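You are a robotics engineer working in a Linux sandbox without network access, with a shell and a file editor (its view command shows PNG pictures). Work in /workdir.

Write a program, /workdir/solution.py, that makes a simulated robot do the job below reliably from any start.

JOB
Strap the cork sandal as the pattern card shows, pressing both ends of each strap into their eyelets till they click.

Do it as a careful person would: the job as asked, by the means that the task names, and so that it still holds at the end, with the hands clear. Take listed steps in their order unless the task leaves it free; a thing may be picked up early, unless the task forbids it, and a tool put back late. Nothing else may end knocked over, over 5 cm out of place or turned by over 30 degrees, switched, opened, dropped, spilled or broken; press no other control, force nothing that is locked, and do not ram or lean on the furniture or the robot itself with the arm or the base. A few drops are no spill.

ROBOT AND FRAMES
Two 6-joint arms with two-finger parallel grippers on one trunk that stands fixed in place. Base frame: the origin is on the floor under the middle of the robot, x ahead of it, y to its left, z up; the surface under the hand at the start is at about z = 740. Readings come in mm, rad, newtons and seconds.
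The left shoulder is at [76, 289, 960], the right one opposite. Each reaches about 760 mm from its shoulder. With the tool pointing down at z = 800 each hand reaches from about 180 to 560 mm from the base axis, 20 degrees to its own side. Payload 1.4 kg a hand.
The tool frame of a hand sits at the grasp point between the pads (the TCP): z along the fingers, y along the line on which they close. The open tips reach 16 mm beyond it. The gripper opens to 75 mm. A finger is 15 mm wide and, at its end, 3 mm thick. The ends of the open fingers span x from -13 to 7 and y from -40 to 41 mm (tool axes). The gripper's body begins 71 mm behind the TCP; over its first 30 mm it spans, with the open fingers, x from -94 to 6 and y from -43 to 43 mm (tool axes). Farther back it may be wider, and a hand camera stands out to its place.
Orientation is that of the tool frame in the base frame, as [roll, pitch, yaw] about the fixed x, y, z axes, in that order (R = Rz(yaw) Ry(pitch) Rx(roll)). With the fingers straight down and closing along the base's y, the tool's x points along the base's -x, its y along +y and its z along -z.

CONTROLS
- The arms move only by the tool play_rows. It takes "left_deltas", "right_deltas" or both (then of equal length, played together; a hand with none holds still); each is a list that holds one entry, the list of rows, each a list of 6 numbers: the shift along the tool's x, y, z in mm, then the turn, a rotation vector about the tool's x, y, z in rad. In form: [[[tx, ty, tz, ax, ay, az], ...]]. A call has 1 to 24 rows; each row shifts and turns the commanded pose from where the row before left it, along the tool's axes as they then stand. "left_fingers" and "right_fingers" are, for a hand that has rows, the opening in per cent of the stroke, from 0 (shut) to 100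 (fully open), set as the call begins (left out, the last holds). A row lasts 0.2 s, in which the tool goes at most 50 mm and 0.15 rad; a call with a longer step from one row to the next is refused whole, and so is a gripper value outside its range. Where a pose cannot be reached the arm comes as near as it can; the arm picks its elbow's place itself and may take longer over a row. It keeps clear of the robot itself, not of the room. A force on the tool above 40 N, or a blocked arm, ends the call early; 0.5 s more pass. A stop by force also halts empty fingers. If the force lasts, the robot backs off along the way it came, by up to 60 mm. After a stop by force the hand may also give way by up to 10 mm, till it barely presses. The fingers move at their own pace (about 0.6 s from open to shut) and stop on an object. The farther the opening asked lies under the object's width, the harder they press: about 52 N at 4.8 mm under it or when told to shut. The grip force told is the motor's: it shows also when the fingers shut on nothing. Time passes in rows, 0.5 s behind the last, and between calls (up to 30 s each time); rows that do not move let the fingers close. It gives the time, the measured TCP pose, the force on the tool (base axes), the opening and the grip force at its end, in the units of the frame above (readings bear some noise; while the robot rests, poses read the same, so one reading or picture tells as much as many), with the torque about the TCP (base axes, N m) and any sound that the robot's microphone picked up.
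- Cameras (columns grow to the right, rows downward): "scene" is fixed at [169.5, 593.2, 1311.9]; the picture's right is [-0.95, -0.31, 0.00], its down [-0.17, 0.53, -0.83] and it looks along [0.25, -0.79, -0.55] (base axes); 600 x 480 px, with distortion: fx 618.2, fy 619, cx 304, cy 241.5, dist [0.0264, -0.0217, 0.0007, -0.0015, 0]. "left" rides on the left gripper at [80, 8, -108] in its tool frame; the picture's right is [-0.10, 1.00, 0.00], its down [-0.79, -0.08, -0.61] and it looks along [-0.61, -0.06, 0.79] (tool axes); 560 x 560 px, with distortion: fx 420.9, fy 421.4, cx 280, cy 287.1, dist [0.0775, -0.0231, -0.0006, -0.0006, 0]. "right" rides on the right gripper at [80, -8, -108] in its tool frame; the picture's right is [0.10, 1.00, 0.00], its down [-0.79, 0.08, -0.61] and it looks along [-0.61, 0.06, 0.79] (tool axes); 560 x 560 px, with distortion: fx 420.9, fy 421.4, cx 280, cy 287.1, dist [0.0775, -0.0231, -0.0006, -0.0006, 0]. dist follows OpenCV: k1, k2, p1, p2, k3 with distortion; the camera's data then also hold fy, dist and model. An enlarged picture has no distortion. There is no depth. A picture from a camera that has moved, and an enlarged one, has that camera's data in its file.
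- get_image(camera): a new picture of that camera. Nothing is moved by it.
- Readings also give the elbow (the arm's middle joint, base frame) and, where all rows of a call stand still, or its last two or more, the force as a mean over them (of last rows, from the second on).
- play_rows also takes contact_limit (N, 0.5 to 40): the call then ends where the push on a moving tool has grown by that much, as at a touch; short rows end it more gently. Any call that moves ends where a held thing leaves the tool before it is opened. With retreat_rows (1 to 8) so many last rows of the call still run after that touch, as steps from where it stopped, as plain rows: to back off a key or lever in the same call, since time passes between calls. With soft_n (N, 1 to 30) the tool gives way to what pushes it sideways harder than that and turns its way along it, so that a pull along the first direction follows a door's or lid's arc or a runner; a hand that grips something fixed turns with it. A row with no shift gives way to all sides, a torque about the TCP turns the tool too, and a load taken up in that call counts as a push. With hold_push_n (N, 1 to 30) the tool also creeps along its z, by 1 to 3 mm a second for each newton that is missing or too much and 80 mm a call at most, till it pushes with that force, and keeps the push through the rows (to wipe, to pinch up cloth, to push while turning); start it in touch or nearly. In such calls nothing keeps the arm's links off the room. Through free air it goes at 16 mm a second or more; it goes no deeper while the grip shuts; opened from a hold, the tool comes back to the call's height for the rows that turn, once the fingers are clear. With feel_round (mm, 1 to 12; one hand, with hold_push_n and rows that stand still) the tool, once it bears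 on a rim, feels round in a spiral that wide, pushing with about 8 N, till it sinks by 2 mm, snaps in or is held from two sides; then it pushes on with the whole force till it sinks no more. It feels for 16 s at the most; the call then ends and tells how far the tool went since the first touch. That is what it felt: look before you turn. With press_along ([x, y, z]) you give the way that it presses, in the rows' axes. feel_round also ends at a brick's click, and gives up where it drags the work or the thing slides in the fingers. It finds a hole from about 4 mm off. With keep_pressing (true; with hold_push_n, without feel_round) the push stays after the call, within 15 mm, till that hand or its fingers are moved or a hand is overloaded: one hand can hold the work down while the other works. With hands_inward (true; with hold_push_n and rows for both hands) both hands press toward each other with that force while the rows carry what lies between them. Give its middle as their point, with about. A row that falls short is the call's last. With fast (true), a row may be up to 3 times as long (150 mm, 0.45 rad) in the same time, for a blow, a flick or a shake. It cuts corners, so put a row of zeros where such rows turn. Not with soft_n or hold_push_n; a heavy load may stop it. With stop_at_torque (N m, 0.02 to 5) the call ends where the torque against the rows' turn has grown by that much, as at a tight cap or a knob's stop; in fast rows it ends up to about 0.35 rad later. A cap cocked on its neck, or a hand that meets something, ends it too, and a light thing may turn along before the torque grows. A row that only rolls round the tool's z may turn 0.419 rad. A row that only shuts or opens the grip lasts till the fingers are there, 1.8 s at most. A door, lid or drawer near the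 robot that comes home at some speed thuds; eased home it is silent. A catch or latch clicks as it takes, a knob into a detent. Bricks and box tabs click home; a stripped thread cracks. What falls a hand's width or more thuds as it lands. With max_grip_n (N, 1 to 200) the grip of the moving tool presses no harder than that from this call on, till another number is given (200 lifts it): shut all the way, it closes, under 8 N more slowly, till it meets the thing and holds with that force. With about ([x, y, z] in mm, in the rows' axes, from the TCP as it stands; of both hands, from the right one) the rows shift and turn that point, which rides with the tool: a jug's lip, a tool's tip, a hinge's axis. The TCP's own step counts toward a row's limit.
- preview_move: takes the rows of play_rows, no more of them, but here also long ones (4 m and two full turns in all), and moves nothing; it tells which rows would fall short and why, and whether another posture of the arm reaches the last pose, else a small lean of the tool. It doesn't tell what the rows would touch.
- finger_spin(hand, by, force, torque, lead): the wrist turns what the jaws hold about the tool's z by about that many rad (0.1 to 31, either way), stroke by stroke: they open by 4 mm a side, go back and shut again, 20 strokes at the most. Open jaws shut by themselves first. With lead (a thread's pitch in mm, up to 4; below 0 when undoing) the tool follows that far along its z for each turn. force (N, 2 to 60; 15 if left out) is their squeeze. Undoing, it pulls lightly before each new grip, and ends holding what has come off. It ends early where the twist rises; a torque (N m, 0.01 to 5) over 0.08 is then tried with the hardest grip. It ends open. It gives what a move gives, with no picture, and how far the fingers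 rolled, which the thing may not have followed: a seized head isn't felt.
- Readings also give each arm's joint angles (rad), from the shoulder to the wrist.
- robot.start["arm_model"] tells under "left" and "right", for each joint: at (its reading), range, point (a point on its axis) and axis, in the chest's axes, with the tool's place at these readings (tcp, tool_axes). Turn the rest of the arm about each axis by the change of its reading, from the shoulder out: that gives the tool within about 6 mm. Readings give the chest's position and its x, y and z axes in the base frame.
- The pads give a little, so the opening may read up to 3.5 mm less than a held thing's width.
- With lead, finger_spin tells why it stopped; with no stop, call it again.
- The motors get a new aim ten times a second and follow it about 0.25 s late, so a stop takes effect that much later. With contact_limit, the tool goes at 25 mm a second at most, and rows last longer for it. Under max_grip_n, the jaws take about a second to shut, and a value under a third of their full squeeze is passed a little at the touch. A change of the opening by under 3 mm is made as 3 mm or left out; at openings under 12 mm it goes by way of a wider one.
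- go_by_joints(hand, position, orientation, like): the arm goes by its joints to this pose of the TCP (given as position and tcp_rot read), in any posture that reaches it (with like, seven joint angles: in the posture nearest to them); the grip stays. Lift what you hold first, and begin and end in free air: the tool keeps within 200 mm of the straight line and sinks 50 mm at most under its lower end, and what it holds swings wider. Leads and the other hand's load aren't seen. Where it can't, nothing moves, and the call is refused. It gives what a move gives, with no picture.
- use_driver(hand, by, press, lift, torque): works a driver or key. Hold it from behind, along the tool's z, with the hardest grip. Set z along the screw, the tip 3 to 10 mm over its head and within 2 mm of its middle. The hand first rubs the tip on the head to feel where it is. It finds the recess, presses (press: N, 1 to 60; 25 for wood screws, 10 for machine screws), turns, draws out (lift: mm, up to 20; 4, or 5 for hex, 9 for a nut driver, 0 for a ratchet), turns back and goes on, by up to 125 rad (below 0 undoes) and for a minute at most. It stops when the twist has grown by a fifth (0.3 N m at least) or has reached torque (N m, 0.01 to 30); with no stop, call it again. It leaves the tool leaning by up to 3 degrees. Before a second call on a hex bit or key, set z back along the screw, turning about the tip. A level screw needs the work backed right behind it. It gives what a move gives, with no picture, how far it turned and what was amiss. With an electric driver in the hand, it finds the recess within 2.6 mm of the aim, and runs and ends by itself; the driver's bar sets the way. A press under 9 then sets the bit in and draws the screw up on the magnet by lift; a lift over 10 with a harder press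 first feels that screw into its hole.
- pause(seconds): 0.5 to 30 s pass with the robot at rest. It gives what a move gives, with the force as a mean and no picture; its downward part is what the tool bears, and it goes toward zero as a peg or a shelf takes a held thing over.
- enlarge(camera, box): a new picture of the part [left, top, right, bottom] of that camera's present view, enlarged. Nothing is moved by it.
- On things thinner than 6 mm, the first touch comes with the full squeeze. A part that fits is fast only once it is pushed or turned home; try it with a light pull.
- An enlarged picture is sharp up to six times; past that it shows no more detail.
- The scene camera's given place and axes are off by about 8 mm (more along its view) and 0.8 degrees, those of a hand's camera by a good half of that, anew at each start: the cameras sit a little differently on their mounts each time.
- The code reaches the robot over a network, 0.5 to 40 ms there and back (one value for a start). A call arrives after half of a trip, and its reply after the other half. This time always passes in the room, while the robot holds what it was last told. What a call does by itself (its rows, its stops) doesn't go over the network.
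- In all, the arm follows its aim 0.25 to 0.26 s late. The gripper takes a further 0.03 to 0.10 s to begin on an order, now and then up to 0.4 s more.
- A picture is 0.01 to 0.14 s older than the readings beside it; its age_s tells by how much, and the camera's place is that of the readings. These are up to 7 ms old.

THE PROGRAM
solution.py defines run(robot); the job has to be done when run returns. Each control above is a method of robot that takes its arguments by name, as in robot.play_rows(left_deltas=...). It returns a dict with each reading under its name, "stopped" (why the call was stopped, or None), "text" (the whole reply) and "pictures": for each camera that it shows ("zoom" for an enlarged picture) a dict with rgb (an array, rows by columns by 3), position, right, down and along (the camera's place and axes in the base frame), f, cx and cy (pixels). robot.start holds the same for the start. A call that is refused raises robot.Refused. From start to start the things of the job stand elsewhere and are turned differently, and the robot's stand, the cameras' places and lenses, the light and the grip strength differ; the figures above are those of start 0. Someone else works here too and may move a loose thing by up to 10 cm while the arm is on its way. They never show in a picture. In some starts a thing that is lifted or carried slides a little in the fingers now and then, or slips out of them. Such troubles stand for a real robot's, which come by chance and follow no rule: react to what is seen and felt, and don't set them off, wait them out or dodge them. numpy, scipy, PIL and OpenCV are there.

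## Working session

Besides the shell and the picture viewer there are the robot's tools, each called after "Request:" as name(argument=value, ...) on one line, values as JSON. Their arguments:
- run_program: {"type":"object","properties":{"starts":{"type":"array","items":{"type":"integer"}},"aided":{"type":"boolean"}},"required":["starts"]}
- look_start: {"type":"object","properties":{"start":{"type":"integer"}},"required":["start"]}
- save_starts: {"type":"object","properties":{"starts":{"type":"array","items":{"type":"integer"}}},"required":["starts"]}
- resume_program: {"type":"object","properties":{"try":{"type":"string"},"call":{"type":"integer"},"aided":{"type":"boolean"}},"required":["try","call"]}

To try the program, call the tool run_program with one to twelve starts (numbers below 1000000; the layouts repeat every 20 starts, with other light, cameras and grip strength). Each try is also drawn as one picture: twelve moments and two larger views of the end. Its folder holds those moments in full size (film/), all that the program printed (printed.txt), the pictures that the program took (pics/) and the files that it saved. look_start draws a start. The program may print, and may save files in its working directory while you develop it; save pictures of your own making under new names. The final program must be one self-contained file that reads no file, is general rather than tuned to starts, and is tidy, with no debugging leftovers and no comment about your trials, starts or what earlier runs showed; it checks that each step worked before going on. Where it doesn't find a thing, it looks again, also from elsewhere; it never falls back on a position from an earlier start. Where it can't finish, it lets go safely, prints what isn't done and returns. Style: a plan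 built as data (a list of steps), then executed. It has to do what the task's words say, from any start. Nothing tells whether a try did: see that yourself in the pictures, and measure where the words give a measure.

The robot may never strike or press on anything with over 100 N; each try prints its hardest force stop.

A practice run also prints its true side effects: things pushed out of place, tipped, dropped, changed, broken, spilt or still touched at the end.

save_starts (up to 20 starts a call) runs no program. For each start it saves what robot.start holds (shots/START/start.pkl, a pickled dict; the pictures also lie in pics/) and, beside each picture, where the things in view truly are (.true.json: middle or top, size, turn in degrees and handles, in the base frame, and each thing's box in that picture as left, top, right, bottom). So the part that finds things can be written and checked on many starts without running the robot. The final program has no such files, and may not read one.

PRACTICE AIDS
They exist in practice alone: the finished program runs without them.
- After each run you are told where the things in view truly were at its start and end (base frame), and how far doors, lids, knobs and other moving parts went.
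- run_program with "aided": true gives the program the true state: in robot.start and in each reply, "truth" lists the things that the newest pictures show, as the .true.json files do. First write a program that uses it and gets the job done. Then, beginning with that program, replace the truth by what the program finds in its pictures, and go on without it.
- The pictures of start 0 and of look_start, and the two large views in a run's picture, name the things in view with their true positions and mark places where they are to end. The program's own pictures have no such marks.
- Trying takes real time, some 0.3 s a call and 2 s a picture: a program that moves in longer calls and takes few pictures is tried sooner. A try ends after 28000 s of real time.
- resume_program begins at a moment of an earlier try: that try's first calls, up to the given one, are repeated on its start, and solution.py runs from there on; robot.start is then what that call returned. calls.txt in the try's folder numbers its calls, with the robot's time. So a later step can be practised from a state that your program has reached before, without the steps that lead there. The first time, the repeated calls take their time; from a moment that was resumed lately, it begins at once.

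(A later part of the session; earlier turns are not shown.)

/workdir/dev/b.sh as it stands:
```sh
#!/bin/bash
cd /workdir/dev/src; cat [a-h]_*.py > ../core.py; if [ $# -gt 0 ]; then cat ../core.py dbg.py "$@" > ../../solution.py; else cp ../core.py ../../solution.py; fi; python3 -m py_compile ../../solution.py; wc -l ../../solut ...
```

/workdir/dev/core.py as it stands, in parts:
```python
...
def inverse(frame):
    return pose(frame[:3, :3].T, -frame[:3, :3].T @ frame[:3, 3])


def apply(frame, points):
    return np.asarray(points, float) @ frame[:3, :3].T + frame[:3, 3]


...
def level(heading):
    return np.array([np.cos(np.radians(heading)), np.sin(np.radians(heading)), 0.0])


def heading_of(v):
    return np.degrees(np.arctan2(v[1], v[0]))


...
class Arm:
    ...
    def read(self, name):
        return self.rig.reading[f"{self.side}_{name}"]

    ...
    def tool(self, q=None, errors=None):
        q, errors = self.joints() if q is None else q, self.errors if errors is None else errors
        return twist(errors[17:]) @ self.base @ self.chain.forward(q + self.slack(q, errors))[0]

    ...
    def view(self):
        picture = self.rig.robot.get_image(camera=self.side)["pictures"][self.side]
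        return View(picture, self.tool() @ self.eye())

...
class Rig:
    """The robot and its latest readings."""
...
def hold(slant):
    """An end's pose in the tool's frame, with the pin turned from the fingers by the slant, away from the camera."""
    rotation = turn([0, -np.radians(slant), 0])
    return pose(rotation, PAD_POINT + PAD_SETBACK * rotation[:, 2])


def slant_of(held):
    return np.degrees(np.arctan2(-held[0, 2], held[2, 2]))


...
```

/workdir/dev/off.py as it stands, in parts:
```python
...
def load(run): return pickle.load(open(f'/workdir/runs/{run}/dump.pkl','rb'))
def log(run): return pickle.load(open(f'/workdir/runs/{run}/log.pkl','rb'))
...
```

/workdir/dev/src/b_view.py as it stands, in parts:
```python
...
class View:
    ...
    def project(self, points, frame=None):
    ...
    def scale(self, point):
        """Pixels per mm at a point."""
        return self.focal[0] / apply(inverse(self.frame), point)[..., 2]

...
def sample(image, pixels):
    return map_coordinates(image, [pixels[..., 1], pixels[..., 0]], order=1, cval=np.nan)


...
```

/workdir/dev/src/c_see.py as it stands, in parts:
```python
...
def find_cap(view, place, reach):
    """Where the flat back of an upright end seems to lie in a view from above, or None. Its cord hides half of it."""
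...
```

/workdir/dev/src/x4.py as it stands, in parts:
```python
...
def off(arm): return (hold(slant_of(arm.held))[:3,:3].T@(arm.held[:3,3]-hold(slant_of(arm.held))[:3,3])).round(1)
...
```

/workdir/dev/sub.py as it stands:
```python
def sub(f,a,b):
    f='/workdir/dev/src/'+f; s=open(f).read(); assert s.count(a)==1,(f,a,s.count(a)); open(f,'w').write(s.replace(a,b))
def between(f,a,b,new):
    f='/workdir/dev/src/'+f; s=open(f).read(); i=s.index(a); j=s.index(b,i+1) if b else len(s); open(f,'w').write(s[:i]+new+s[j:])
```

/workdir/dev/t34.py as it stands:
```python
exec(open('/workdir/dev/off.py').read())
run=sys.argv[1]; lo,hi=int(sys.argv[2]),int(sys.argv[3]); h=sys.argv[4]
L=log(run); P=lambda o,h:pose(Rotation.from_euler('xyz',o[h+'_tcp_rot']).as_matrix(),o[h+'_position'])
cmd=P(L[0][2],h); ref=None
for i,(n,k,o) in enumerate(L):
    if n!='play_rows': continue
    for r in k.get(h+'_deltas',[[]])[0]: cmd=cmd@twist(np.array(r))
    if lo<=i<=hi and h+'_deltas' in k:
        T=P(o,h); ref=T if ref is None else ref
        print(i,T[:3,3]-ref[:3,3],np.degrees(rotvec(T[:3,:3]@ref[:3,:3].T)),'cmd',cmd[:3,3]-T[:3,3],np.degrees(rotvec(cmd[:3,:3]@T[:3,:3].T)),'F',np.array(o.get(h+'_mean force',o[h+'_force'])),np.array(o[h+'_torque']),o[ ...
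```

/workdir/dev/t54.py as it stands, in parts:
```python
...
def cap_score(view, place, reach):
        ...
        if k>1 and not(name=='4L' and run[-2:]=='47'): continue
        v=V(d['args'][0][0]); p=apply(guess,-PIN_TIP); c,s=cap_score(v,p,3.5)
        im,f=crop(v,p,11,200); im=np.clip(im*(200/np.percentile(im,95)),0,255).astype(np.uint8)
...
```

```bash
cd /workdir && cat > /tmp/e.py <<'E'
exec(open('/workdir/dev/sub.py').read())
between('c_see.py','def find_cap(','def brass_spots','''def find_cap(view, place, reach):
    """Where the flat back of an upright end seems to lie in a view from above, or None.

    It shows as half a ring that is yellower than the cord within and, by less, than the cone around it.
    """
    smooth = cv2.GaussianBlur(view.rgb, (0, 0), 0.15 * view.scale(place))
    yellow = np.log(np.maximum(smooth[..., :2].min(axis=-1) - smooth[..., 2], 0) + 10)
    steps = np.arange(-reach, reach, 0.12)
    middles = place + np.array(list(itertools.product(steps, steps, [0])))
    rim = np.array([level(heading_of(view.frame[:3, 1]) + angle) for angle in range(-90, 91, 12)])
    cord, cap, cone = (sample(yellow, view.project(middles[:, None] + radius * rim)) for radius in (1.5, 3.15, 3.85))
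    inner, outer = (np.sort(np.nan_to_num(cap - other), axis=1)[:, 2:8].mean(axis=1) for other in (cord, cone))
    scores = inner / 2 + outer
    near = np.linalg.norm(middles - middles[scores.argmax()], axis=1) < 1
    return middles[near][(outer + inner / 20)[near].argmax()] if scores.max() > 0.5 else None


''')
E
python3 /tmp/e.py; dev/b.sh x4.py; python3 - <<'E'
s=open('/workdir/dev/t54.py').read()
s=s.replace('c,s=cap_score(v,p,3.5)','c=find_cap(v,p,5); s=c is not None; c=p+99 if c is None else c')
open('/workdir/dev/t56.py','w').write(s)
E
python3 dev/t56.py 032_start{41,43,44,46,47,52}
```

```text
1657 ../../solution.py
```

View /workdir/view/m.png

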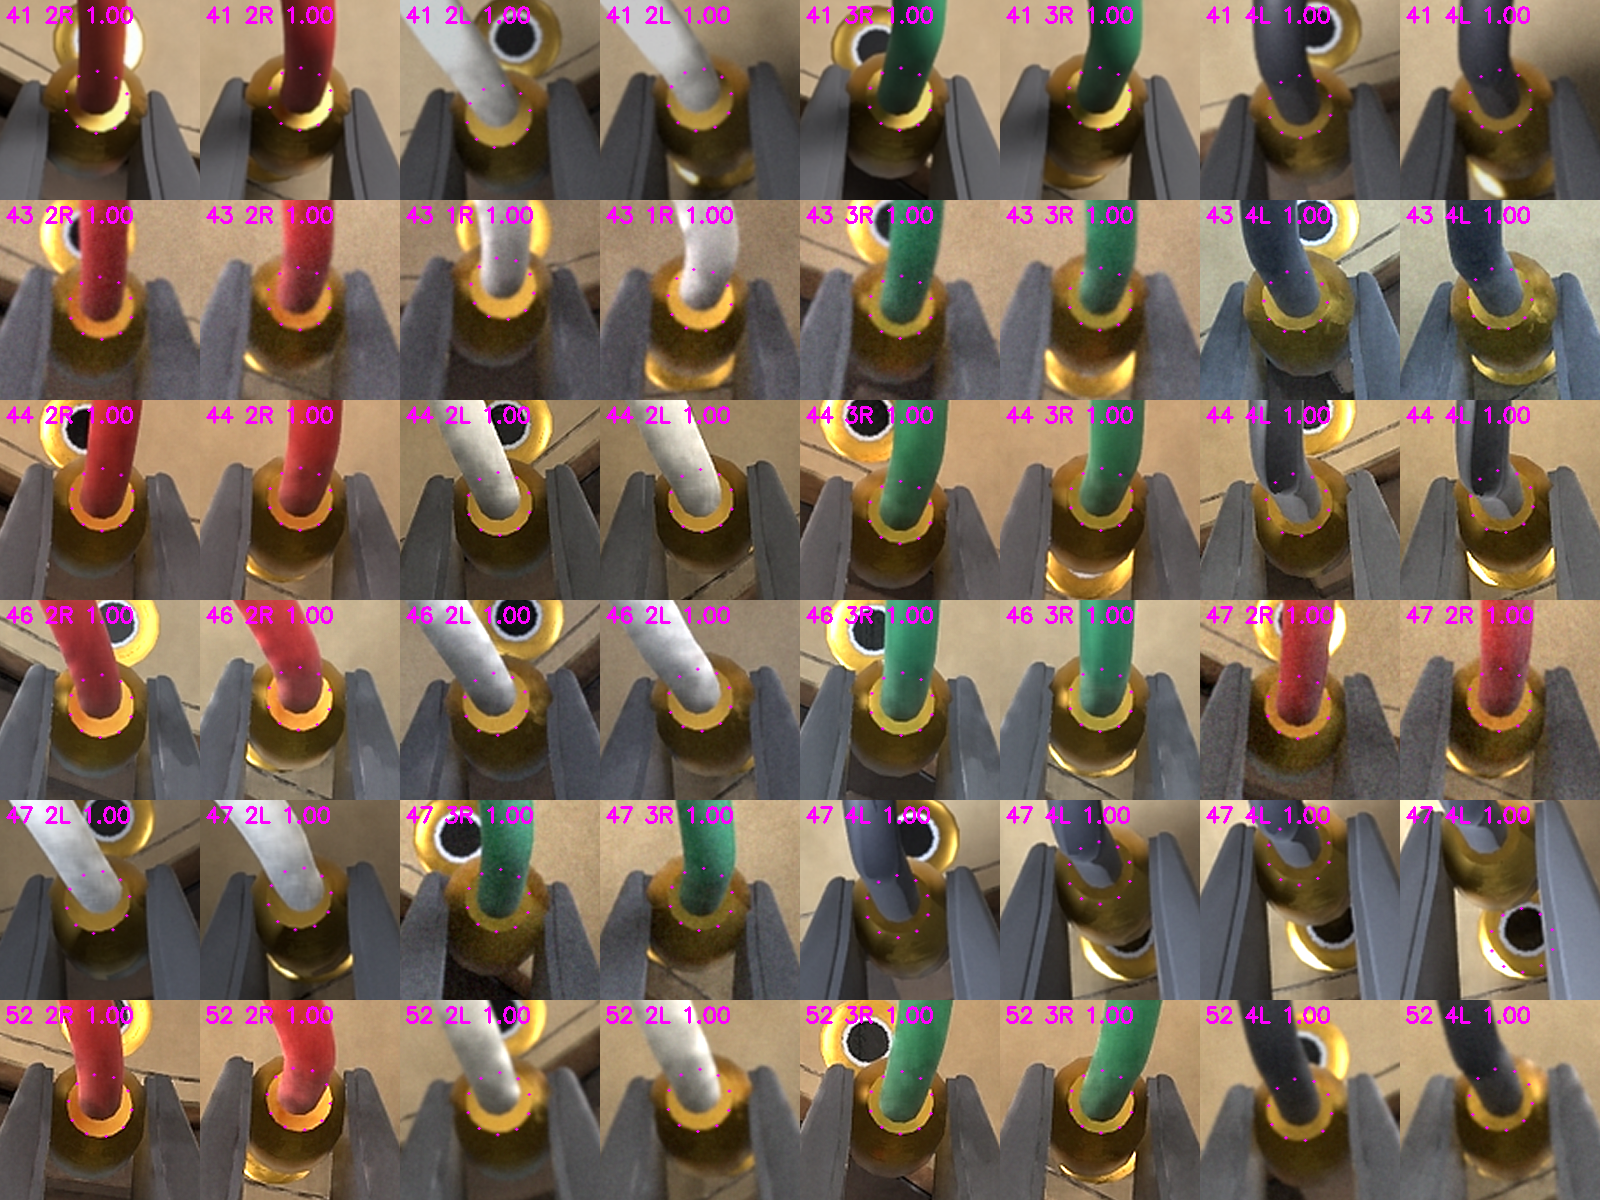

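```bash
cd /workdir && sed -n '/pick up the black/,$p' runs/032_start43/printed.txt | cut -c1-170 | head -40; echo; sed -n '/pick up the black/,$p' runs/032_start46/printed.txt | cut -c1-170 | head -30
```

```text
637 pick up the black strap [('left', 10.6, [1.3, 0.0, -0.5])] t 703.8 90
660 take the black strap's other end [('left', 10.6, [1.3, 0.0, -0.5]), ('right', 10.4, [-1.1, 0.0, -1.1])] t 731.7 99
  666 4L pred [10.1 16.3 10.6] tip [10.3 17.9 15.9] [0. 1.] [ 0. 34.] [2 1] ([9.9, 18.1, 16.0], 0)
  671 4L pred [0.1 0.6 2.1] tip [0.3 1.6 1.1] [-0.  0.] [ 0. 31.] [1 2] ([-0.1, 2.1, 1.0], 1)
  675 4L pred [0.1 0.9 2.7] tip [0.2 1.1 3.1] [-0.  0.] [ 0. 38.] [1 2] ([-0.1, 1.1, 3.0], 1)
  696 press False 20 [-0.4 -0.1 -1.7] [-1.6  0.2 -5.9] depth 5.9
  716 press False 20 [-1.6  0.2 -5.9] [-1.4  1.  -6.2] depth 6.2
741 press the black strap's first end in [('left', 10.6, [1.4, 1.2, -3.6]), ('right', 10.4, [-1.1, 0.0, -1.1])] t 829.0 103
Could not press the black strap's first end in: the end gave way in the fingers
765 press the black strap's first end in [('left', 10.6, [1.4, 2.0, -1.6]), ('right', 10.4, [-1.1, 0.0, -1.1])] t 858.4 103
Could not press the black strap's first end in: the end gave way in the fingers
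786 press the black strap's first end in [('left', 10.6, [2.0, 2.3, 2.0]), ('right', 10.4, [-1.1, 0.0, -1.1])] t 883.8 104
Could not press the black strap's first end in: the end gave way in the fingers
806 press the black strap's first end in [('left', 10.6, [2.4, 2.9, 3.2]), ('right', 10.4, [-1.1, 0.0, -1.1])] t 909.0 104
Could not press the black strap's first end in: the end gave way in the fingers
  824 press True 12 [ -2.9   2.3 -14.2] [ -3.1   2.4 -16.4] depth 16.4
828 press the black strap's first end in [('right', 10.3, [-1.1, 0.0, -1.1])] t 938.0 105
  837 4R pred [-0.8  0.4  9.4] tip [-0.7 -3.5  9.2] [ 1. -0.] [41. 28.] [1 1] ([-1.1, -2.9, 9.0], 0)
  844 4R pred [-1.   0.1  2.8] tip [-1.1 -0.1  2.6] [-0. -0.] [35. 19.] [1 1] ([-1.1, 1.1, 2.0], 0)
  861 press True 16 [ 0.1 -1.3 -2.1] [ -0.6  -1.1 -10.1] depth 10.1
883 press the black strap's other end in [] t 1003.5 106
Could not press the black strap's other end in: the end gave way in the fingers
All straps are in.

481 pick up the black strap [('left', 10.6, [0.5, 0.0, 0.1])] t 567.5 61
506 take the black strap's other end [('left', 10.6, [0.5, 0.0, 0.1])] t 602.1 71
Could not take the black strap's other end: the fingers missed the barrel
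536 take the black strap's other end [('left', 10.6, [0.5, 0.0, 0.1])] t 643.2 81
Could not take the black strap's other end: the fingers missed the barrel
556 take the black strap's other end [('left', 10.6, [0.5, 0.0, 0.1])] t 674.8 90
Could not take the black strap's other end: no end of the strap is within reach
576 take the black strap's other end [('left', 10.6, [0.5, 0.0, 0.1])] t 707.5 100
Could not take the black strap's other end: no end of the strap is within reach
596 take the black strap's other end [('left', 10.6, [0.5, 0.0, 0.1])] t 739.6 109
Could not take the black strap's other end: no end of the strap is within reach
Not done: eyelet 4L (black), eyelet 4R (black)
```

```bash
cd /workdir && python3 dev/t34.py 032_start43 675 742 left | cut -c1-150 | awk 'NR<24 || NR%3==0'; grep -h "press True\|press False" runs/032_start{41,43,44,46,52}/printed.txt | awk '{print $3,$4,$NF}' | tr '\n' ';'
```

```text
676 [0. 0. 0.] [0. 0. 0.] cmd [-1.82 -1.05 -0.78] [ 0.16 -0.04 -0.15] F [-5.4  3.8  3.9] [ 0.03  0.   -0.02] 10.6 
677 [-1.7  0.5  0.2] [-0.01  0.29  0.04] cmd [-7.    2.01 -3.12] [ 1.28  1.09 -0.57] F [ 4.69 -0.46  1.62] [ 0.05 -0.01  0.03] 10.6 
678 [-1.3  0.9 -1.5] [ 0.2  -0.42  0.36] cmd [-2.15  3.54 -8.09] [ 2.89 -0.21 -0.  ] F [ 5.15 -1.17  2.33] [-0.04  0.09 -0.05] 10.6 
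679 [-0.2  1.9 -3.1] [ 1.05 -0.79  0.48] cmd [  2.88   4.86 -13.93] [ 4.05 -1.78  0.75] F [-1.76  1.7   4.54] [-0.11  0.1  -0.07] 10.6 
680 [-0.2  2.5 -5.4] [ 1.34 -0.89  0.4 ] cmd [  0.05   9.55 -19.36] [ 5.88 -1.37  0.79] F [ 3.33 -1.82  7.14] [-0.04  0.11 -0.05] 10.6 
681 [ 0.1  2.5 -6. ] [ 1.34 -1.08  0.56] cmd [  4.19  10.25 -22.56] [ 6.56 -2.41  1.22] F [ 3.56 -1.45  7.59] [-0.11  0.2  -0.07] 10.6 
682 [ 1.1  3.4 -7. ] [ 1.58 -1.04  0.8 ] cmd [  7.81  11.41 -27.2 ] [ 7.65 -3.73  1.58] F [ 1.99 -0.36 10.59] [-0.03  0.24 -0.07] 10.6 
683 [ 1.4  3.5 -7.8] [ 2.11 -0.75  0.79] cmd [  9.95  13.05 -30.1 ] [ 8.02 -4.76  1.75] F [-5.57  3.1  13.44] [-0.1   0.22 -0.03] 10.6 
684 [-0.1  3.5 -8.1] [ 1.8  -0.7   0.57] cmd [  3.32  17.76 -33.44] [ 9.4  -3.32  1.13] F [ 2.37 -0.99 13.67] [0.09 0.21 0.  ] 10.6 
685 [ 0.3  3.7 -8.5] [ 2.02 -0.79  0.53] cmd [  6.2   18.74 -36.18] [ 9.94 -4.4   1.58] F [-3.28  1.95 15.94] [-0.05  0.26  0.01] 10.6 
686 [-2.3  3.7 -8.7] [ 1.65 -1.04  0.65] cmd [  3.93  22.74 -39.52] [11.51 -3.47  1.14] F [ 3.63 -2.13 16.29] [ 0.04  0.29 -0.07] 10.6 
687 [-1.2  3.8 -8.8] [ 1.98 -1.06  0.71] cmd [  8.08  23.33 -42.44] [12.1  -4.99  1.67] F [ 1.83 -0.52 16.01] [-0.19  0.33 -0.07] 10.6 
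688 [-0.5  4.3 -9.8] [ 2.61 -0.93  0.67] cmd [  9.68  27.26 -47.94] [13.5  -6.22  2.03] F [-2.36  1.63 21.  ] [-0.17  0.34  0.  ] 10.6 
689 [ -2.3   5.  -10.4] [ 2.39 -1.27  0.73] cmd [  7.82  29.65 -49.71] [14.54 -5.49  1.71] F [ 1.67 -0.54 20.54] [-0.11  0.41 -0.07] 10.6 
690 [ -1.7   5.7 -11.2] [ 2.6  -1.36  0.86] cmd [  9.48  31.74 -52.89] [15.62 -6.3   1.91] F [-0.65  0.11 22.81] [-0.09  0.42 -0.05] 10.6 
691 [ -2.7   6.2 -12.3] [ 3.16 -1.03  0.76] cmd [  9.38  34.3  -54.99] [16.22 -6.81  1.79] F [-0.52  0.23 24.04] [-0.1   0.42 -0.03] 10.6 
692 [ -3.2   6.5 -12.7] [ 3.   -1.27  0.69] cmd [  9.1   37.36 -58.19] [17.45 -7.01  1.9 ] F [ 2.77 -1.43 25.31] [-0.05  0.45 -0.05] 10.6 
693 [ -2.9   6.3 -12.7] [ 2.99 -1.71  0.83] cmd [ 13.28  37.72 -59.64] [17.81 -7.86  2.43] F [-1.36  1.11 25.65] [-0.21  0.54 -0.11] 10.6 
694 [ -3.2   6.8 -13.2] [ 2.9  -1.75  0.91] cmd [ 11.11  40.3  -61.62] [18.84 -7.5   2.12] F [ 1.75 -0.82 27.52] [-0.07  0.56 -0.12] 10.6 
695 [-2.5  3.2 -8.2] [ 1.62 -1.9   0.81] cmd [  3.99  20.97 -37.97] [10.73 -3.59  1.41] F [ 1.3 -0.8 15.8] [ 0.07  0.25 -0.05] 10.6 
696 [-1.9  0.1 -3.4] [ 0.21 -1.73  0.84] cmd [-2.41  2.08 -5.58] [ 1.57 -0.21 -0.17] F [-1.7  2.4  2.7] [-0.11  0.   -0.04] 10.6 
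697 [-2.4  0.8 -4.2] [ 0.44 -1.3   0.58] cmd [-4.53  4.41 -8.3 ] [ 2.52  0.56 -0.22] F [-0.66  1.99  5.04] [ 0.   -0.03 -0.02] 10.6 
698 [-2.5  1.3 -4.5] [ 0.5  -1.    0.58] cmd [-5.72  5.72 -9.77] [ 3.12  0.93 -0.36] F [-2.37  1.7   5.01] [-0.05 -0.01  0.03] 10.6 
699 [-2.9  1.3 -5.1] [ 0.9  -0.5   0.43] cmd [ -8.67   9.19 -13.36] [ 4.14  1.22 -0.45] F [1.29 0.22 6.93] [0.   0.05 0.04] 10.6 
702 [-2.9  2.7 -6.9] [ 0.88 -0.54  0.47] cmd [ -4.1   15.29 -26.15] [ 8.01 -0.93  0.38] F [ 4.27 -2.66  9.96] [0.03 0.15 0.02] 10.6 
705 [-2.6  3.1 -8.2] [ 1.6  -1.01  0.65] cmd [  2.23  21.42 -37.65] [11.1  -3.36  1.26] F [ 4.09 -1.71 15.14] [-0.02  0.26  0.  ] 10.6 
708 [-2.1  3.7 -9.4] [ 2.27 -1.44  0.76] cmd [  7.48  26.85 -46.2 ] [13.43 -5.17  1.91] F [ 1.76 -0.25 19.81] [-0.06  0.37 -0.09] 10.6 
711 [ -3.4   6.  -12.3] [ 3.02 -1.03  0.89] cmd [  9.77  34.15 -54.26] [16.57 -6.69  1.69] F [ 1.95 -1.   23.3 ] [-0.13  0.45 -0.04] 10.6 
714 [ -3.3   5.9 -12.8] [ 3.18 -1.94  0.8 ] cmd [ 14.11  38.92 -60.35] [18.14 -7.95  2.46] F [ 1.9 -0.3 26.1] [-0.16  0.6  -0.13] 10.6 
717 [-0.1  0.2 -3.4] [ 0.69 -2.76  0.83] cmd [ -4.48   5.21 -10.29] [ 2.95  0.2  -0.14] F [ 3.21 -1.42  3.56] [ 0.05  0.1  -0.04] 21.4 
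720 [-0.8  1.  -2.3] [ 1.44 -2.68  0.96] cmd [-2.73  3.39 -5.35] [ 1.78  0.17 -0.38] F [ 5.5 -2.5 -0.7] [-0.02  0.09 -0.07] 21.5 
723 [-0.1  0.9 -1.9] [ 1.04 -2.95  0.78] cmd [-1.68  0.69 -1.97] [ 0.34  0.21 -0.06] F [-1.94  2.06  1.29] [-0.04 -0.03  0.  ] 10.6 
726 [-2.3  2.8 -3.6] [ 1.06 -0.99  0.53] cmd [ -9.14   7.91 -11.52] [ 3.41  1.54 -0.69] F [ 1.46 -0.93  5.7 ] [-0.01  0.01  0.06] 10.6 
729 [-3.   3.6 -5.9] [ 1.   -1.29  0.53] cmd [ -7.89  15.77 -24.73] [7.84 0.1  0.04] F [ 6.65 -3.18  8.5 ] [-0.04  0.12  0.02] 10.6 
732 [-2.4  3.8 -8. ] [ 2.28 -1.85  0.86] cmd [  4.7   22.17 -38.43] [11.2  -3.68  1.48] F [ 3.08 -0.18 15.21] [-0.12  0.31 -0.07] 10.6 
735 [-1.5  5.6 -9.5] [ 2.34 -2.08  1.02] cmd [  7.15  26.28 -45.45] [13.49 -4.85  1.6 ] F [ 1.33 -0.36 20.16] [ 0.04  0.35 -0.08] 10.6 
738 [ -1.5   6.7 -11.3] [ 3.13 -1.81  0.83] cmd [ 10.23  33.61 -54.4 ] [16.36 -6.8   1.95] F [-1.49  0.81 24.31] [-0.17  0.46 -0.03] 10.6 
741 [-0.9  2.  -3.5] [ 0.48 -1.96  0.99] cmd [-2.3   3.33 -6.55] [ 2.1   0.28 -0.15] F [ 2.3 -0.5  3.1] [0.06 0.05 0.02] 10.6 
True 14 10.1;False 20 11.4;True 14 10.7;True 14 9.5;False 20 11.0;True 13 11.3;True 13 9.5;False 20 10.9;True 15 10.4;True 15 9.7;False 20 10.6;True 15 9.8;True 12 9.9;False 20 10.4;True 14 11.7;True 13 10.2;False 20 11.3;True 13 11.1;True 13 9.3;False 20 10.2;True 14 10.9;False 20 5.9;False 20 6.2;True 12 16.4;True 16 10.1;True 14 9.8;False 20 10.5;True 14 11.4;True 12 10.0;False 20 10.4;True 14 10.5;True 14 10.1;False 20 11.1;True 14 11.3;True 14 9.7;False 20 10.0;True 18 10.1;True 14 10.6;True 14 10.6;False 20 9.0;True 11 10.6;True 14 10.6;True 14 9.7;False 20 11.0;True 15 11.7;True 13 10.0;False 20 10.2;True 13 11.1;True 13 8.8;False 20 10.6;True 13 10.6;True 13 10.4;True 14 10.9;True 14 10.8;True 16 10.7;
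```

```bash
cd /workdir && cat dev/t46.py | head -20; python3 dev/t46.py 032_start43:600:640 | cut -c1-200; cat dev/mock.py | head -50
```

```text
exec(open('/workdir/dev/off.py').read())
ims=[]
for a in sys.argv[1:]:
    run,lo,hi=a.split(':')
    for d in load(run):
        if d['name']=='refit' and int(lo)<=d['n']<=int(hi):
            e=d['out'][0]; T=min(truths(d,run),key=lambda t:np.linalg.norm(t[1]-e[:3,3])) if truths(d,run) else None
            print(run,d['n'],len(d['args'][0]),e[:3,3].round(1),'axis h%.0f dip%.0f'%(heading_of(e[:3,2]),np.degrees(np.arcsin(-e[2,2]))),'len %.0f'%d['out'][1],'truth',T and (T[0],T[1].round(0),T[3]))
            if len(d['args'][0])==1: ims.append(label(overlay(V(d['args'][0][0]),e,28),str(d['n'])))
sheet(ims,5,320)
032_start43 624 1 [ 95.1  99.  -29.8] axis h-14 dip0 len 53 truth ('black', array([ 90.,  99., -26.]), 90)
032_start43 629 1 [ 96.6  96.3 -27.5] axis h-16 dip0 len 23 truth ('black', array([ 90.,  99., -26.]), 90)
032_start43 632 1 [ 96.1  98.9 -27.1] axis h-14 dip0 len 29 truth ('black', array([ 90.,  99., -26.]), 90)
exec(open('/workdir/dev/off.py').read())
LAY=pickle.load(open('/workdir/dev/lay.pkl','rb'))
class Mock:
    class Refused(Exception): pass
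    def __init__(s,n):
        s.start=pickle.load(open(f'/workdir/shots/{n}/start.pkl','rb')); s.o=dict(s.start); s.n=0
    def preview_move(s,**k): return dict(text='every row is in reach')
    def play_rows(s,**k):
        o=dict(s.o); s.n+=1
        for h in ('left','right'):
            T=pose(Rotation.from_euler('xyz',o[h+'_tcp_rot']).as_matrix(),o[h+'_position'])
            for r in k.get(h+'_deltas',[[]])[0]: T=T@twist(np.array(r))
            o[h+'_position']=T[:3,3]; o[h+'_tcp_rot']=Rotation.from_matrix(T[:3,:3]).as_euler('xyz')
            if h+'_fingers' in k: o[h+'_grip_width']=max(k[h+'_fingers']*.75,10.5)
        o['text']=''; o['stopped']=None; s.o=o; return o
def mock(n):
    rig=Rig(Mock(n)); c=np.array([t['centre'] for t in LAY[n] if t['name']=='cork sandal sole']+[[385 if n==16 else 485,-69 if n==16 else -119,760]])[0]+[0,0,12]
    rig.left,rig.right=rig.arms; rig.left.base=rig.right.base=pose(position=-c); rig.move({a:rest_pose(a) for a in rig.arms},tries=1)
    def ends(col):
        P=[np.array(t['centre'])-c for t in LAY[n] if t['name']==col+' strap end']
        if len(P)<2: P.append(P[0]-[196,0,0])
        return [pointing(a-b,a) for a,b in (P,P[::-1])]
    return rig,c,ends
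```

View /workdir/view/m.png

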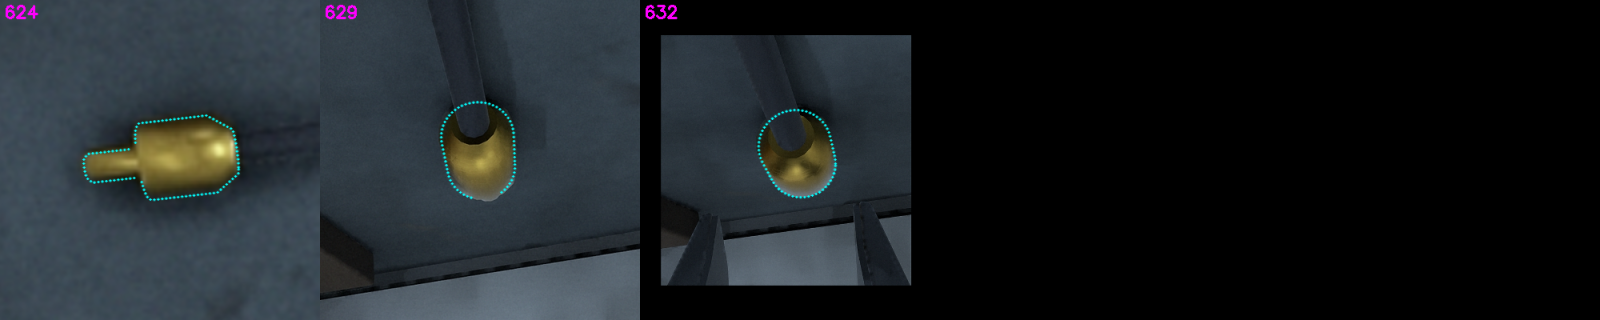

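```bash
cd /workdir && cat > dev/t57.py <<'E'
exec(open('/workdir/dev/off.py').read())
class R: pass
for run in sys.argv[1:]:
    L=log(run); D=load(run); rb=R(); rb.start=L[0][2]; rig=Rig(rb)
    S=[d for d in D if d['name']=='state']
    c=np.array([t for _,_,o in L for t in (o.get('truth') or []) if t['name']=='cork sandal sole'][0]['centre'])+[0,0,12]
    out=[];lastk=None
    for i,(n,k,o) in enumerate(L):
        if n=='play_rows': rig.reading=o
        st=[s for s in S if s['n']<i]
        if n not in('get_image','enlarge') or not st or not o.get('truth'): continue
        for side,a in st[-1]['arms'].items():
            if a['held'] is None or slant_of(a['held'])<0: continue
            arm=rig.arm(side); arm.base=a['base']; arm.errors=a['errors']; e=arm.tool()@hold(45)
            T=[np.array(t['centre'])-c for t in o['truth'] if t['name'].endswith('strap end')]
            if not T or e[2,3]<30: continue
            p=min(T,key=lambda p:np.linalg.norm(p-e[:3,3]))
            if np.linalg.norm(p-e[:3,3])<15:
                key=(side,len(st[-1]['filled']))
                if key!=lastk: print('\n',run[-2:],key,'belief',(inverse(hold(45))@a['held'])[:3,3].round(1),end=' '); cnt=0
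                lastk=key; cnt+=1
                if cnt<6: print(i,apply(inverse(e),p).round(0),end=' ')
E
python3 dev/t57.py 032_start{41,43,44,46,47,52}
```

```text
 41 ('right', 0) belief [ 2.   0.  -1.4] 98 [ 1. -1. -1.] 103 [ 1. -1. -1.] 107 [ 0.  0. -1.] 109 [ 0.  0. -1.] 
 41 ('left', 2) belief [ 1.8  0.  -0.5] 249 [-1.  1. -2.] 252 [-1.  1. -2.] 258 [-1.  1. -2.] 260 [-1.  1. -2.] 
 41 ('right', 4) belief [0.6 0.  0.3] 382 [ 2.  1. -1.] 385 [ 2.  1. -1.] 390 [ 2.  1. -1.] 393 [ 2.  1. -1.] 
 41 ('left', 6) belief [ 2.   0.  -2.3] 537 [ 1.  1. -1.] 540 [ 1.  1. -1.] 544 [ 1.  1. -1.] 547 [ 1.  1. -2.] 565 [ 1.  1. -2.] 
 43 ('right', 0) belief [ 0.7  0.  -0.5] 97 [-1.  1. -1.] 100 [-1.  1. -1.] 149 [-1.  1. -1.] 151 [-1.  1. -1.] 
 43 ('right', 2) belief [-0.3  0.   0.6] 363 [-0.  1. -1.] 366 [ 0.  0. -1.] 381 [ 0.  0. -1.] 384 [ 0.  0. -0.] 390 [ 1. -0. -1.] 
 43 ('right', 4) belief [ 0.9  0.  -0.5] 512 [-0.  1. -1.] 515 [-0.  1. -1.] 519 [-0.  1. -1.] 522 [-0.  1. -1.] 
 43 ('left', 6) belief [ 1.3  0.  -0.5] 647 [ 1.  2. -5.] 650 [ 1.  2. -5.] 654 [ 1.  2. -5.] 656 [ 1.  2. -5.] 
 44 ('right', 0) belief [0.4 0.  0.1] 94 [-0.  1. -0.] 97 [-0.  1. -0.] 103 [-1.  1. -0.] 106 [-0.  1. -0.] 
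 44 ('left', 2) belief [ 0.6  0.  -1.1] 232 [-3. -1. -0.] 235 [-3. -1. -0.] 239 [-3. -1. -0.] 242 [-3. -1. -0.] 
 44 ('right', 4) belief [ 1.7  0.  -0.8] 373 [ 1.  1. -0.] 376 [ 1.  1. -1.] 380 [ 1.  1. -1.] 383 [ 1.  1. -1.] 
 44 ('left', 6) belief [ 1.2  0.  -0.9] 519 [-0.  1. -2.] 522 [ 1.  1. -2.] 526 [ 1.  1. -2.] 529 [ 1.  1. -2.] 547 [-0.  2. -1.] 
 46 ('right', 0) belief [ 0.6  0.  -0.7] 92 [ 0. -0. -2.] 95 [ 0. -0. -2.] 101 [ 0. -0. -1.] 104 [ 0. -0. -1.] 
 46 ('left', 2) belief [ 1.   0.  -0.1] 200 [-4.  1. -2.] 205 [-4.  2. -2.] 209 [-5.  1. -2.] 211 [-5.  1. -2.] 
 46 ('right', 4) belief [ 0.6  0.  -0.5] 331 [ 4.  2. -0.] 334 [ 4.  2. -1.] 338 [ 4.  2. -1.] 341 [ 4.  2. -1.] 
 46 ('left', 6) belief [0.4 0.  0.1] 491 [-0.  3. -1.] 496 [1. 3. 0.] 500 [-0.  3.  0.] 502 [-0.  3.  0.] 520 [-0.  2.  0.] 
 47 ('right', 0) belief [0.8 0.  1.5] 99 [-2. -0. -0.] 104 [-2. -0. -0.] 136 [-2. -0. -0.] 138 [-2. -0. -0.] 
 47 ('left', 2) belief [ 0.4  0.  -0.1] 270 [-2.  1. -1.] 275 [-2.  1. -1.] 279 [-2.  0. -1.] 281 [-2.  1. -1.] 
 47 ('right', 4) belief [ 1.4  0.  -0.3] 421 [3. 3. 0.] 426 [3. 3. 1.] 441 [3. 4. 1.] 444 [3. 4. 1.] 449 [3. 4. 1.] 
 47 ('left', 6) belief [ 0.4  0.  -1.3] 587 [ 1.  0. -1.] 590 [ 1.  0. -1.] 594 [ 1.  0. -1.] 596 [ 1.  0. -1.] 613 [ 2.  1. -1.] 
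 52 ('right', 0) belief [ 0.2  0.  -1.4] 92 [-2.  0. -0.] 95 [-2.  0. -1.] 99 [-2.  1. -1.] 102 [-2.  0. -1.] 
 52 ('left', 2) belief [ 0.4  0.  -1.8] 229 [-3.  1. -1.] 232 [-4.  0. -1.] 236 [-4.  0. -1.] 239 [-4.  0. -1.] 
 52 ('right', 4) belief [0.7 0.  0.4] 371 [5. 1. 3.] 374 [5. 1. 3.] 378 [5. 2. 3.] 381 [5. 1. 3.] 
 52 ('left', 6) belief [ 1.4  0.  -0.3] 484 [2. 2. 1.] 487 [2. 2. 1.] 491 [2. 2. 1.] 494 [2. 2. 1.] 512 [1. 3. 0.] 
```

```bash
cd /workdir && grep -v "^  " runs/032_start43/printed.txt | cut -c1-150 | head -16; python3 dev/t46.py 032_start43:245:362 | cut -c1-170; python3 - <<'E'
exec(open('/workdir/dev/off.py').read())
L=log('032_start43'); last={}
for i,(n,k,o) in enumerate(L[:370]):
    T=sorted(tuple(t['centre']) for t in o.get('truth') or [] if t['name']=='white strap end')
    if len(T)==2 and T!=last: print(i,T); last=T
E
```

```text
1 find the sole [] t 5.6 4
37 calibrate the left hand [] t 38.7 9
71 calibrate the right hand [] t 75.7 16
87 pick up the red strap [('right', 10.6, [0.7, 0.0, -0.5])] t 96.6 17
155 take the red strap's other end [('left', 10.6, [0.1, 0.0, 1.0]), ('right', 10.6, [0.7, 0.0, -0.5])] t 131.8 25
214 press the red strap's first end in [('left', 10.6, [0.1, 0.0, 1.0])] t 201.3 28
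248 press the red strap's other end in [] t 241.6 30
353 pick up the white strap [('right', 10.6, [-0.3, 0.0, 0.6])] t 350.5 57
367 take the white strap's other end [('right', 10.6, [-0.3, 0.0, 0.6])] t 370.1 62
Could not take the white strap's other end: no end of the strap is within reach
397 take the white strap's other end [('left', 10.6, [1.5, 0.0, -0.4]), ('right', 10.6, [-0.3, 0.0, 0.6])] t 410.4 68
453 press the white strap's first end in [('left', 10.6, [1.5, 0.0, -0.4])] t 479.6 71
487 press the white strap's other end in [] t 519.6 72
502 pick up the green strap [('right', 10.6, [0.9, 0.0, -0.5])] t 539.8 75
525 take the green strap's other end [('left', 10.6, [-1.0, 0.0, 1.1]), ('right', 10.6, [0.9, 0.0, -0.5])] t 570.3 83
585 press the green strap's first end in [('left', 10.6, [-1.0, 0.0, 1.1])] t 641.3 86
032_start43 252 1 [-27.1 284.2 -25.4] axis h107 dip-0 len 23 truth ('white', array([-72., 162., -26.]), 90)
032_start43 258 1 [-73.4 159.8 -29.9] axis h-166 dip0 len 61 truth ('white', array([-72., 162., -26.]), 90)
032_start43 261 1 [-130.2  149.3  -31.4] axis h166 dip0 len 58 truth ('black', array([-125.,  151.,  -26.]), 90)
032_start43 273 1 [  70.7 -160.4  -26.4] axis h4 dip-0 len 48 truth ('green', array([  73., -160.,  -26.]), 90)
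032_start43 276 1 [  73.2 -159.8  -25.4] axis h4 dip-0 len 40 truth ('green', array([  73., -160.,  -26.]), 90)
032_start43 276 1 [-123.8 -175.2  -28.3] axis h-175 dip0 len 48 truth ('green', array([-122., -176.,  -26.]), 90)
032_start43 279 1 [-124.3 -175.3  -25.9] axis h-176 dip0 len 62 truth ('green', array([-122., -176.,  -26.]), 90)
032_start43 279 1 [  71.8 -160.5  -26.9] axis h4 dip0 len 55 truth ('green', array([  73., -160.,  -26.]), 90)
032_start43 282 1 [  71.5 -160.7  -27.4] axis h4 dip0 len 52 truth ('green', array([  73., -160.,  -26.]), 90)
032_start43 282 1 [-126. -175.  -29.] axis h-177 dip0 len 52 truth ('green', array([-122., -176.,  -26.]), 90)
032_start43 282 1 [ 80.4  94.1 -26.3] axis h-130 dip-0 len 24 truth ('black', array([ 90.,  99., -26.]), 90)
032_start43 282 1 [-71.8 163.5 -27.8] axis h-165 dip-0 len 47 truth ('white', array([-72., 162., -26.]), 90)
032_start43 285 1 [-123.1 -174.7  -27.7] axis h-175 dip0 len 51 truth ('green', array([-122., -176.,  -26.]), 90)
032_start43 285 1 [  73.6 -158.2  -28. ] axis h3 dip0 len 59 truth ('green', array([  73., -160.,  -26.]), 90)
032_start43 288 1 [  73.7 -160.2  -26.5] axis h3 dip0 len 52 truth ('green', array([  73., -160.,  -26.]), 90)
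032_start43 311 2 [  75.9 -168.7  -30.9] axis h2 dip0 len 59 truth ('green', array([  73., -160.,  -26.]), 90)
032_start43 311 2 [ 95.   96.2 -30.5] axis h-14 dip0 len 31 truth ('black', array([ 90.,  99., -26.]), 90)
032_start43 334 2 [58.2 27.2 23.2] axis h33 dip22 len 22 truth ('red s', array([74., 35.,  3.]), 1)
032_start43 334 2 [ 92.1 100.5 -27.8] axis h-11 dip0 len 42 truth ('black', array([ 90.,  99., -26.]), 90)
032_start43 334 2 [-69.9 166.4 -29. ] axis h-167 dip-0 len 43 truth ('white', array([-72., 162., -26.]), 90)
032_start43 341 2 [ 91.4 100.6 -28.2] axis h-13 dip0 len 55 truth ('black', array([ 90.,  99., -26.]), 90)
032_start43 341 2 [100.2 209.8 -28.6] axis h19 dip0 len 46 truth ('white', array([ 98., 207., -26.]), 90)
032_start43 345 1 [100.9 206.6 -28.2] axis h13 dip0 len 23 truth ('white', array([ 98., 207., -26.]), 90)
032_start43 348 1 [ 99.  208.5 -25.8] axis h14 dip-0 len 30 truth ('white', array([ 98., 207., -26.]), 90)
0 [(363.0, 43.0, 746.0), (533.0, 88.0, 746.0)]
352 [(363.0, 42.0, 746.0), (533.0, 88.0, 746.0)]
353 [(442.0, 66.0, 762.0), (533.0, 89.0, 890.0)]
354 [(435.0, 62.0, 766.0), (533.0, 89.0, 890.0)]
355 [(341.0, -130.0, 815.0), (353.0, -256.0, 910.0)]
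356 [(341.0, -130.0, 814.0), (353.0, -256.0, 910.0)]
357 [(323.0, -145.0, 845.0), (347.0, -245.0, 904.0)]
358 [(323.0, -144.0, 845.0), (347.0, -245.0, 904.0)]
359 [(317.0, -98.0, 842.0), (344.0, -168.0, 907.0)]
360 [(317.0, -81.0, 850.0), (344.0, -168.0, 907.0)]
361 [(318.0, -79.0, 851.0), (344.0, -168.0, 907.0)]
362 [(319.0, -78.0, 851.0), (344.0, -168.0, 907.0)]
365 [(319.0, -78.0, 851.0), (343.0, -168.0, 907.0)]
367 [(319.0, -78.0, 850.0), (343.0, -168.0, 907.0)]
```

View /workdir/view/m.png

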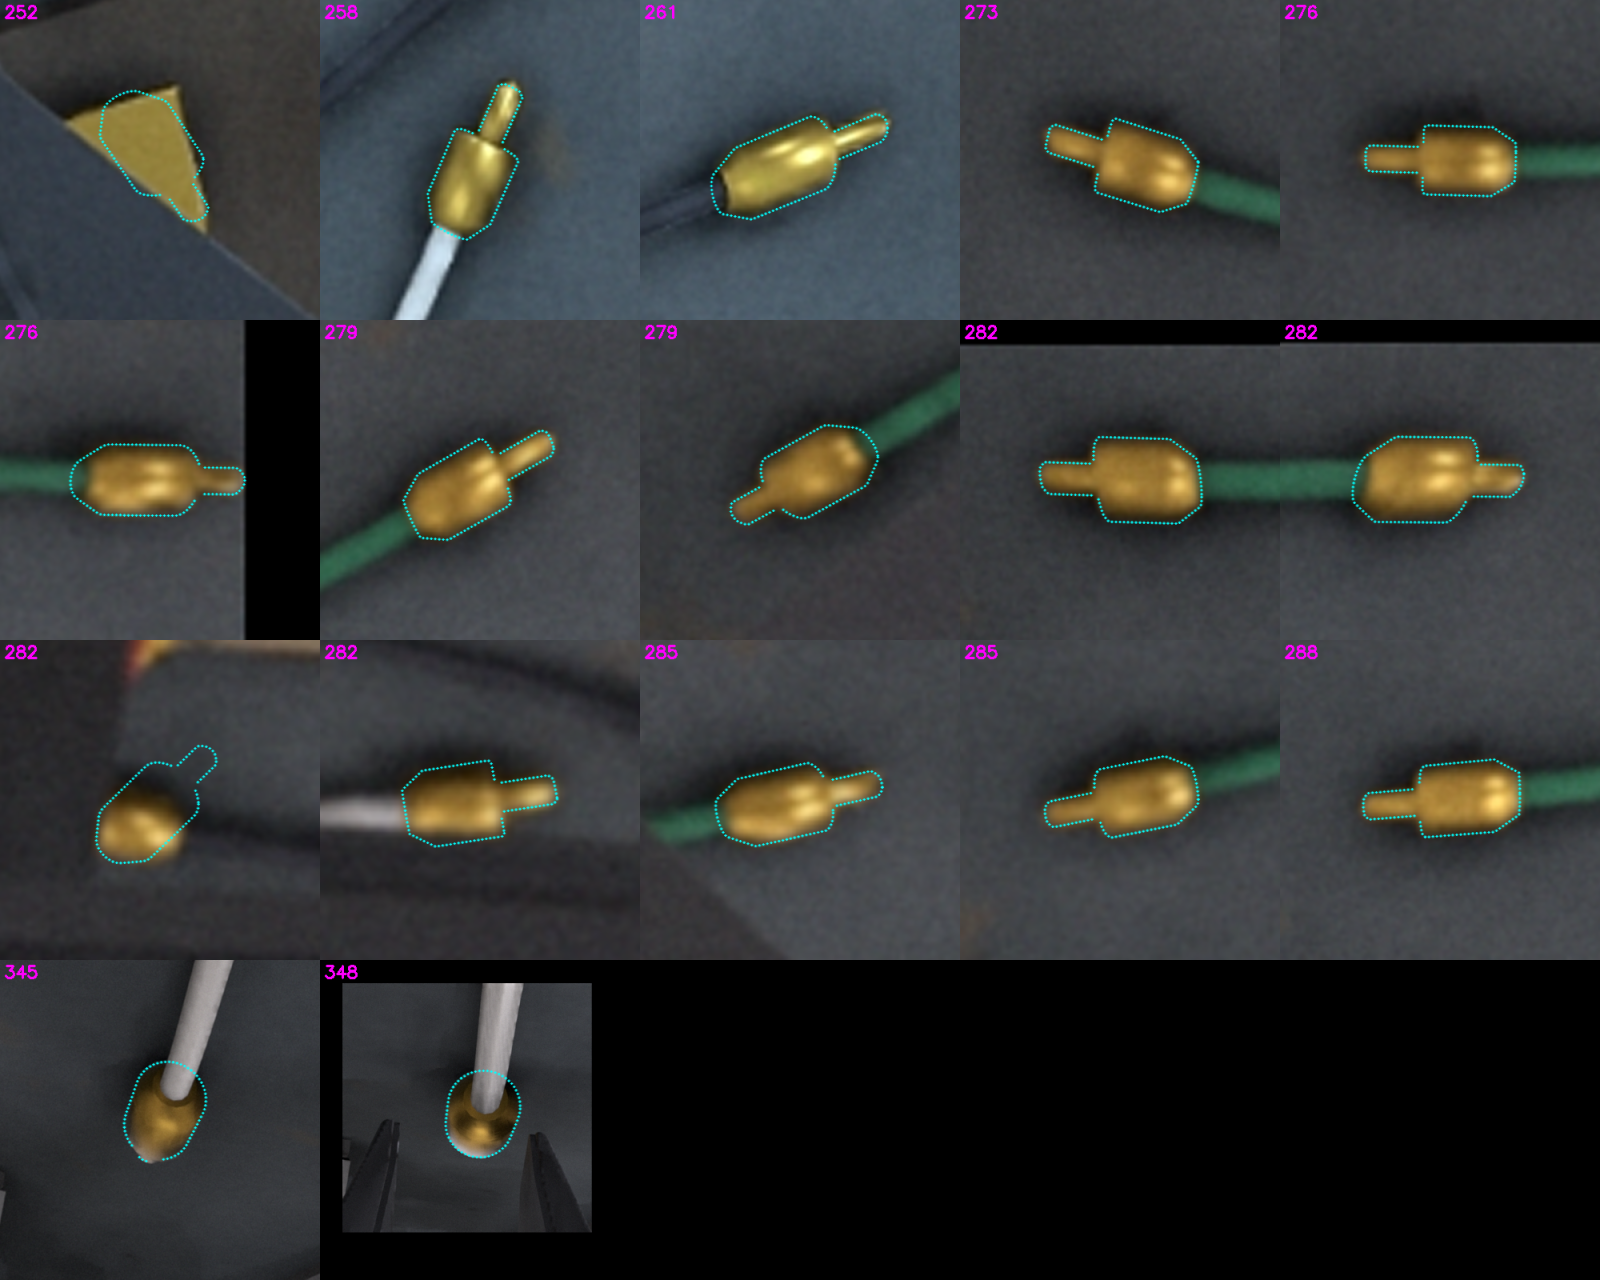

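```bash
cd /workdir && cat dev/t48.py; ls runs/032_start43/pics | head -5; sed -n 250,262p runs/032_start43/calls.txt | cut -c1-120
```

```text
exec(open('/workdir/dev/off.py').read())
ims=[]
for a in sys.argv[1:]:
    run,lo,hi=a.split(':'); L=log(run)
    for d in load(run):
        if d['name']=='find_ends' and int(lo)<=d['n']<=int(hi):
            print(run,d['n'],'places',np.array(d['args'][1]).round().tolist(),'found',[(e[:3,3].round().tolist(),round(np.degrees(np.arcsin(-e[2,2])))) for e in d['out']],'truth',[(t[0],t[1].round().tolist(),t[3]) for t in truths(d,run) if t[1][2]>8])
            for v in d['args'][0]: ims.append(label(V(v).rgb.astype(np.uint8),str(d['n'])))
    print([ (i,o['text'][:150]) for i,(n,k,o) in enumerate(L) if int(lo)<=i<=int(hi) and n=='preview_move' and 'fall short' in o['text']][-3:])
sheet(ims,4,400)
000_left.json
000_left.png
000_right.json
000_right.png
000_scene.json
250 243.3 s preview_move
251 246.5 s play_rows
252 246.5 s get_image
253 247.3 s preview_move
254 248.4 s play_rows
255 248.4 s get_image
256 249.1 s preview_move
257 250.7 s play_rows
258 250.7 s get_image
259 251.4 s preview_move
260 252.5 s play_rows
261 252.5 s get_image
262 253.4 s preview_move
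```

```bash
cd /workdir && python3 dev/t48.py 032_start43:250:272 | cut -c1-260
```

```text
032_start43 252 places [[-26.0, 281.0, -26.0]] found [] truth []
032_start43 255 places [] found [] truth []
032_start43 258 places [[-72.0, 159.0, -26.0]] found [([-74.0, 160.0, -26.0], 0)] truth []
032_start43 261 places [[-122.0, 147.0, -26.0]] found [([-128.0, 148.0, -26.0], 0)] truth []
032_start43 264 places [] found [] truth []
032_start43 267 places [] found [] truth []
[]
```

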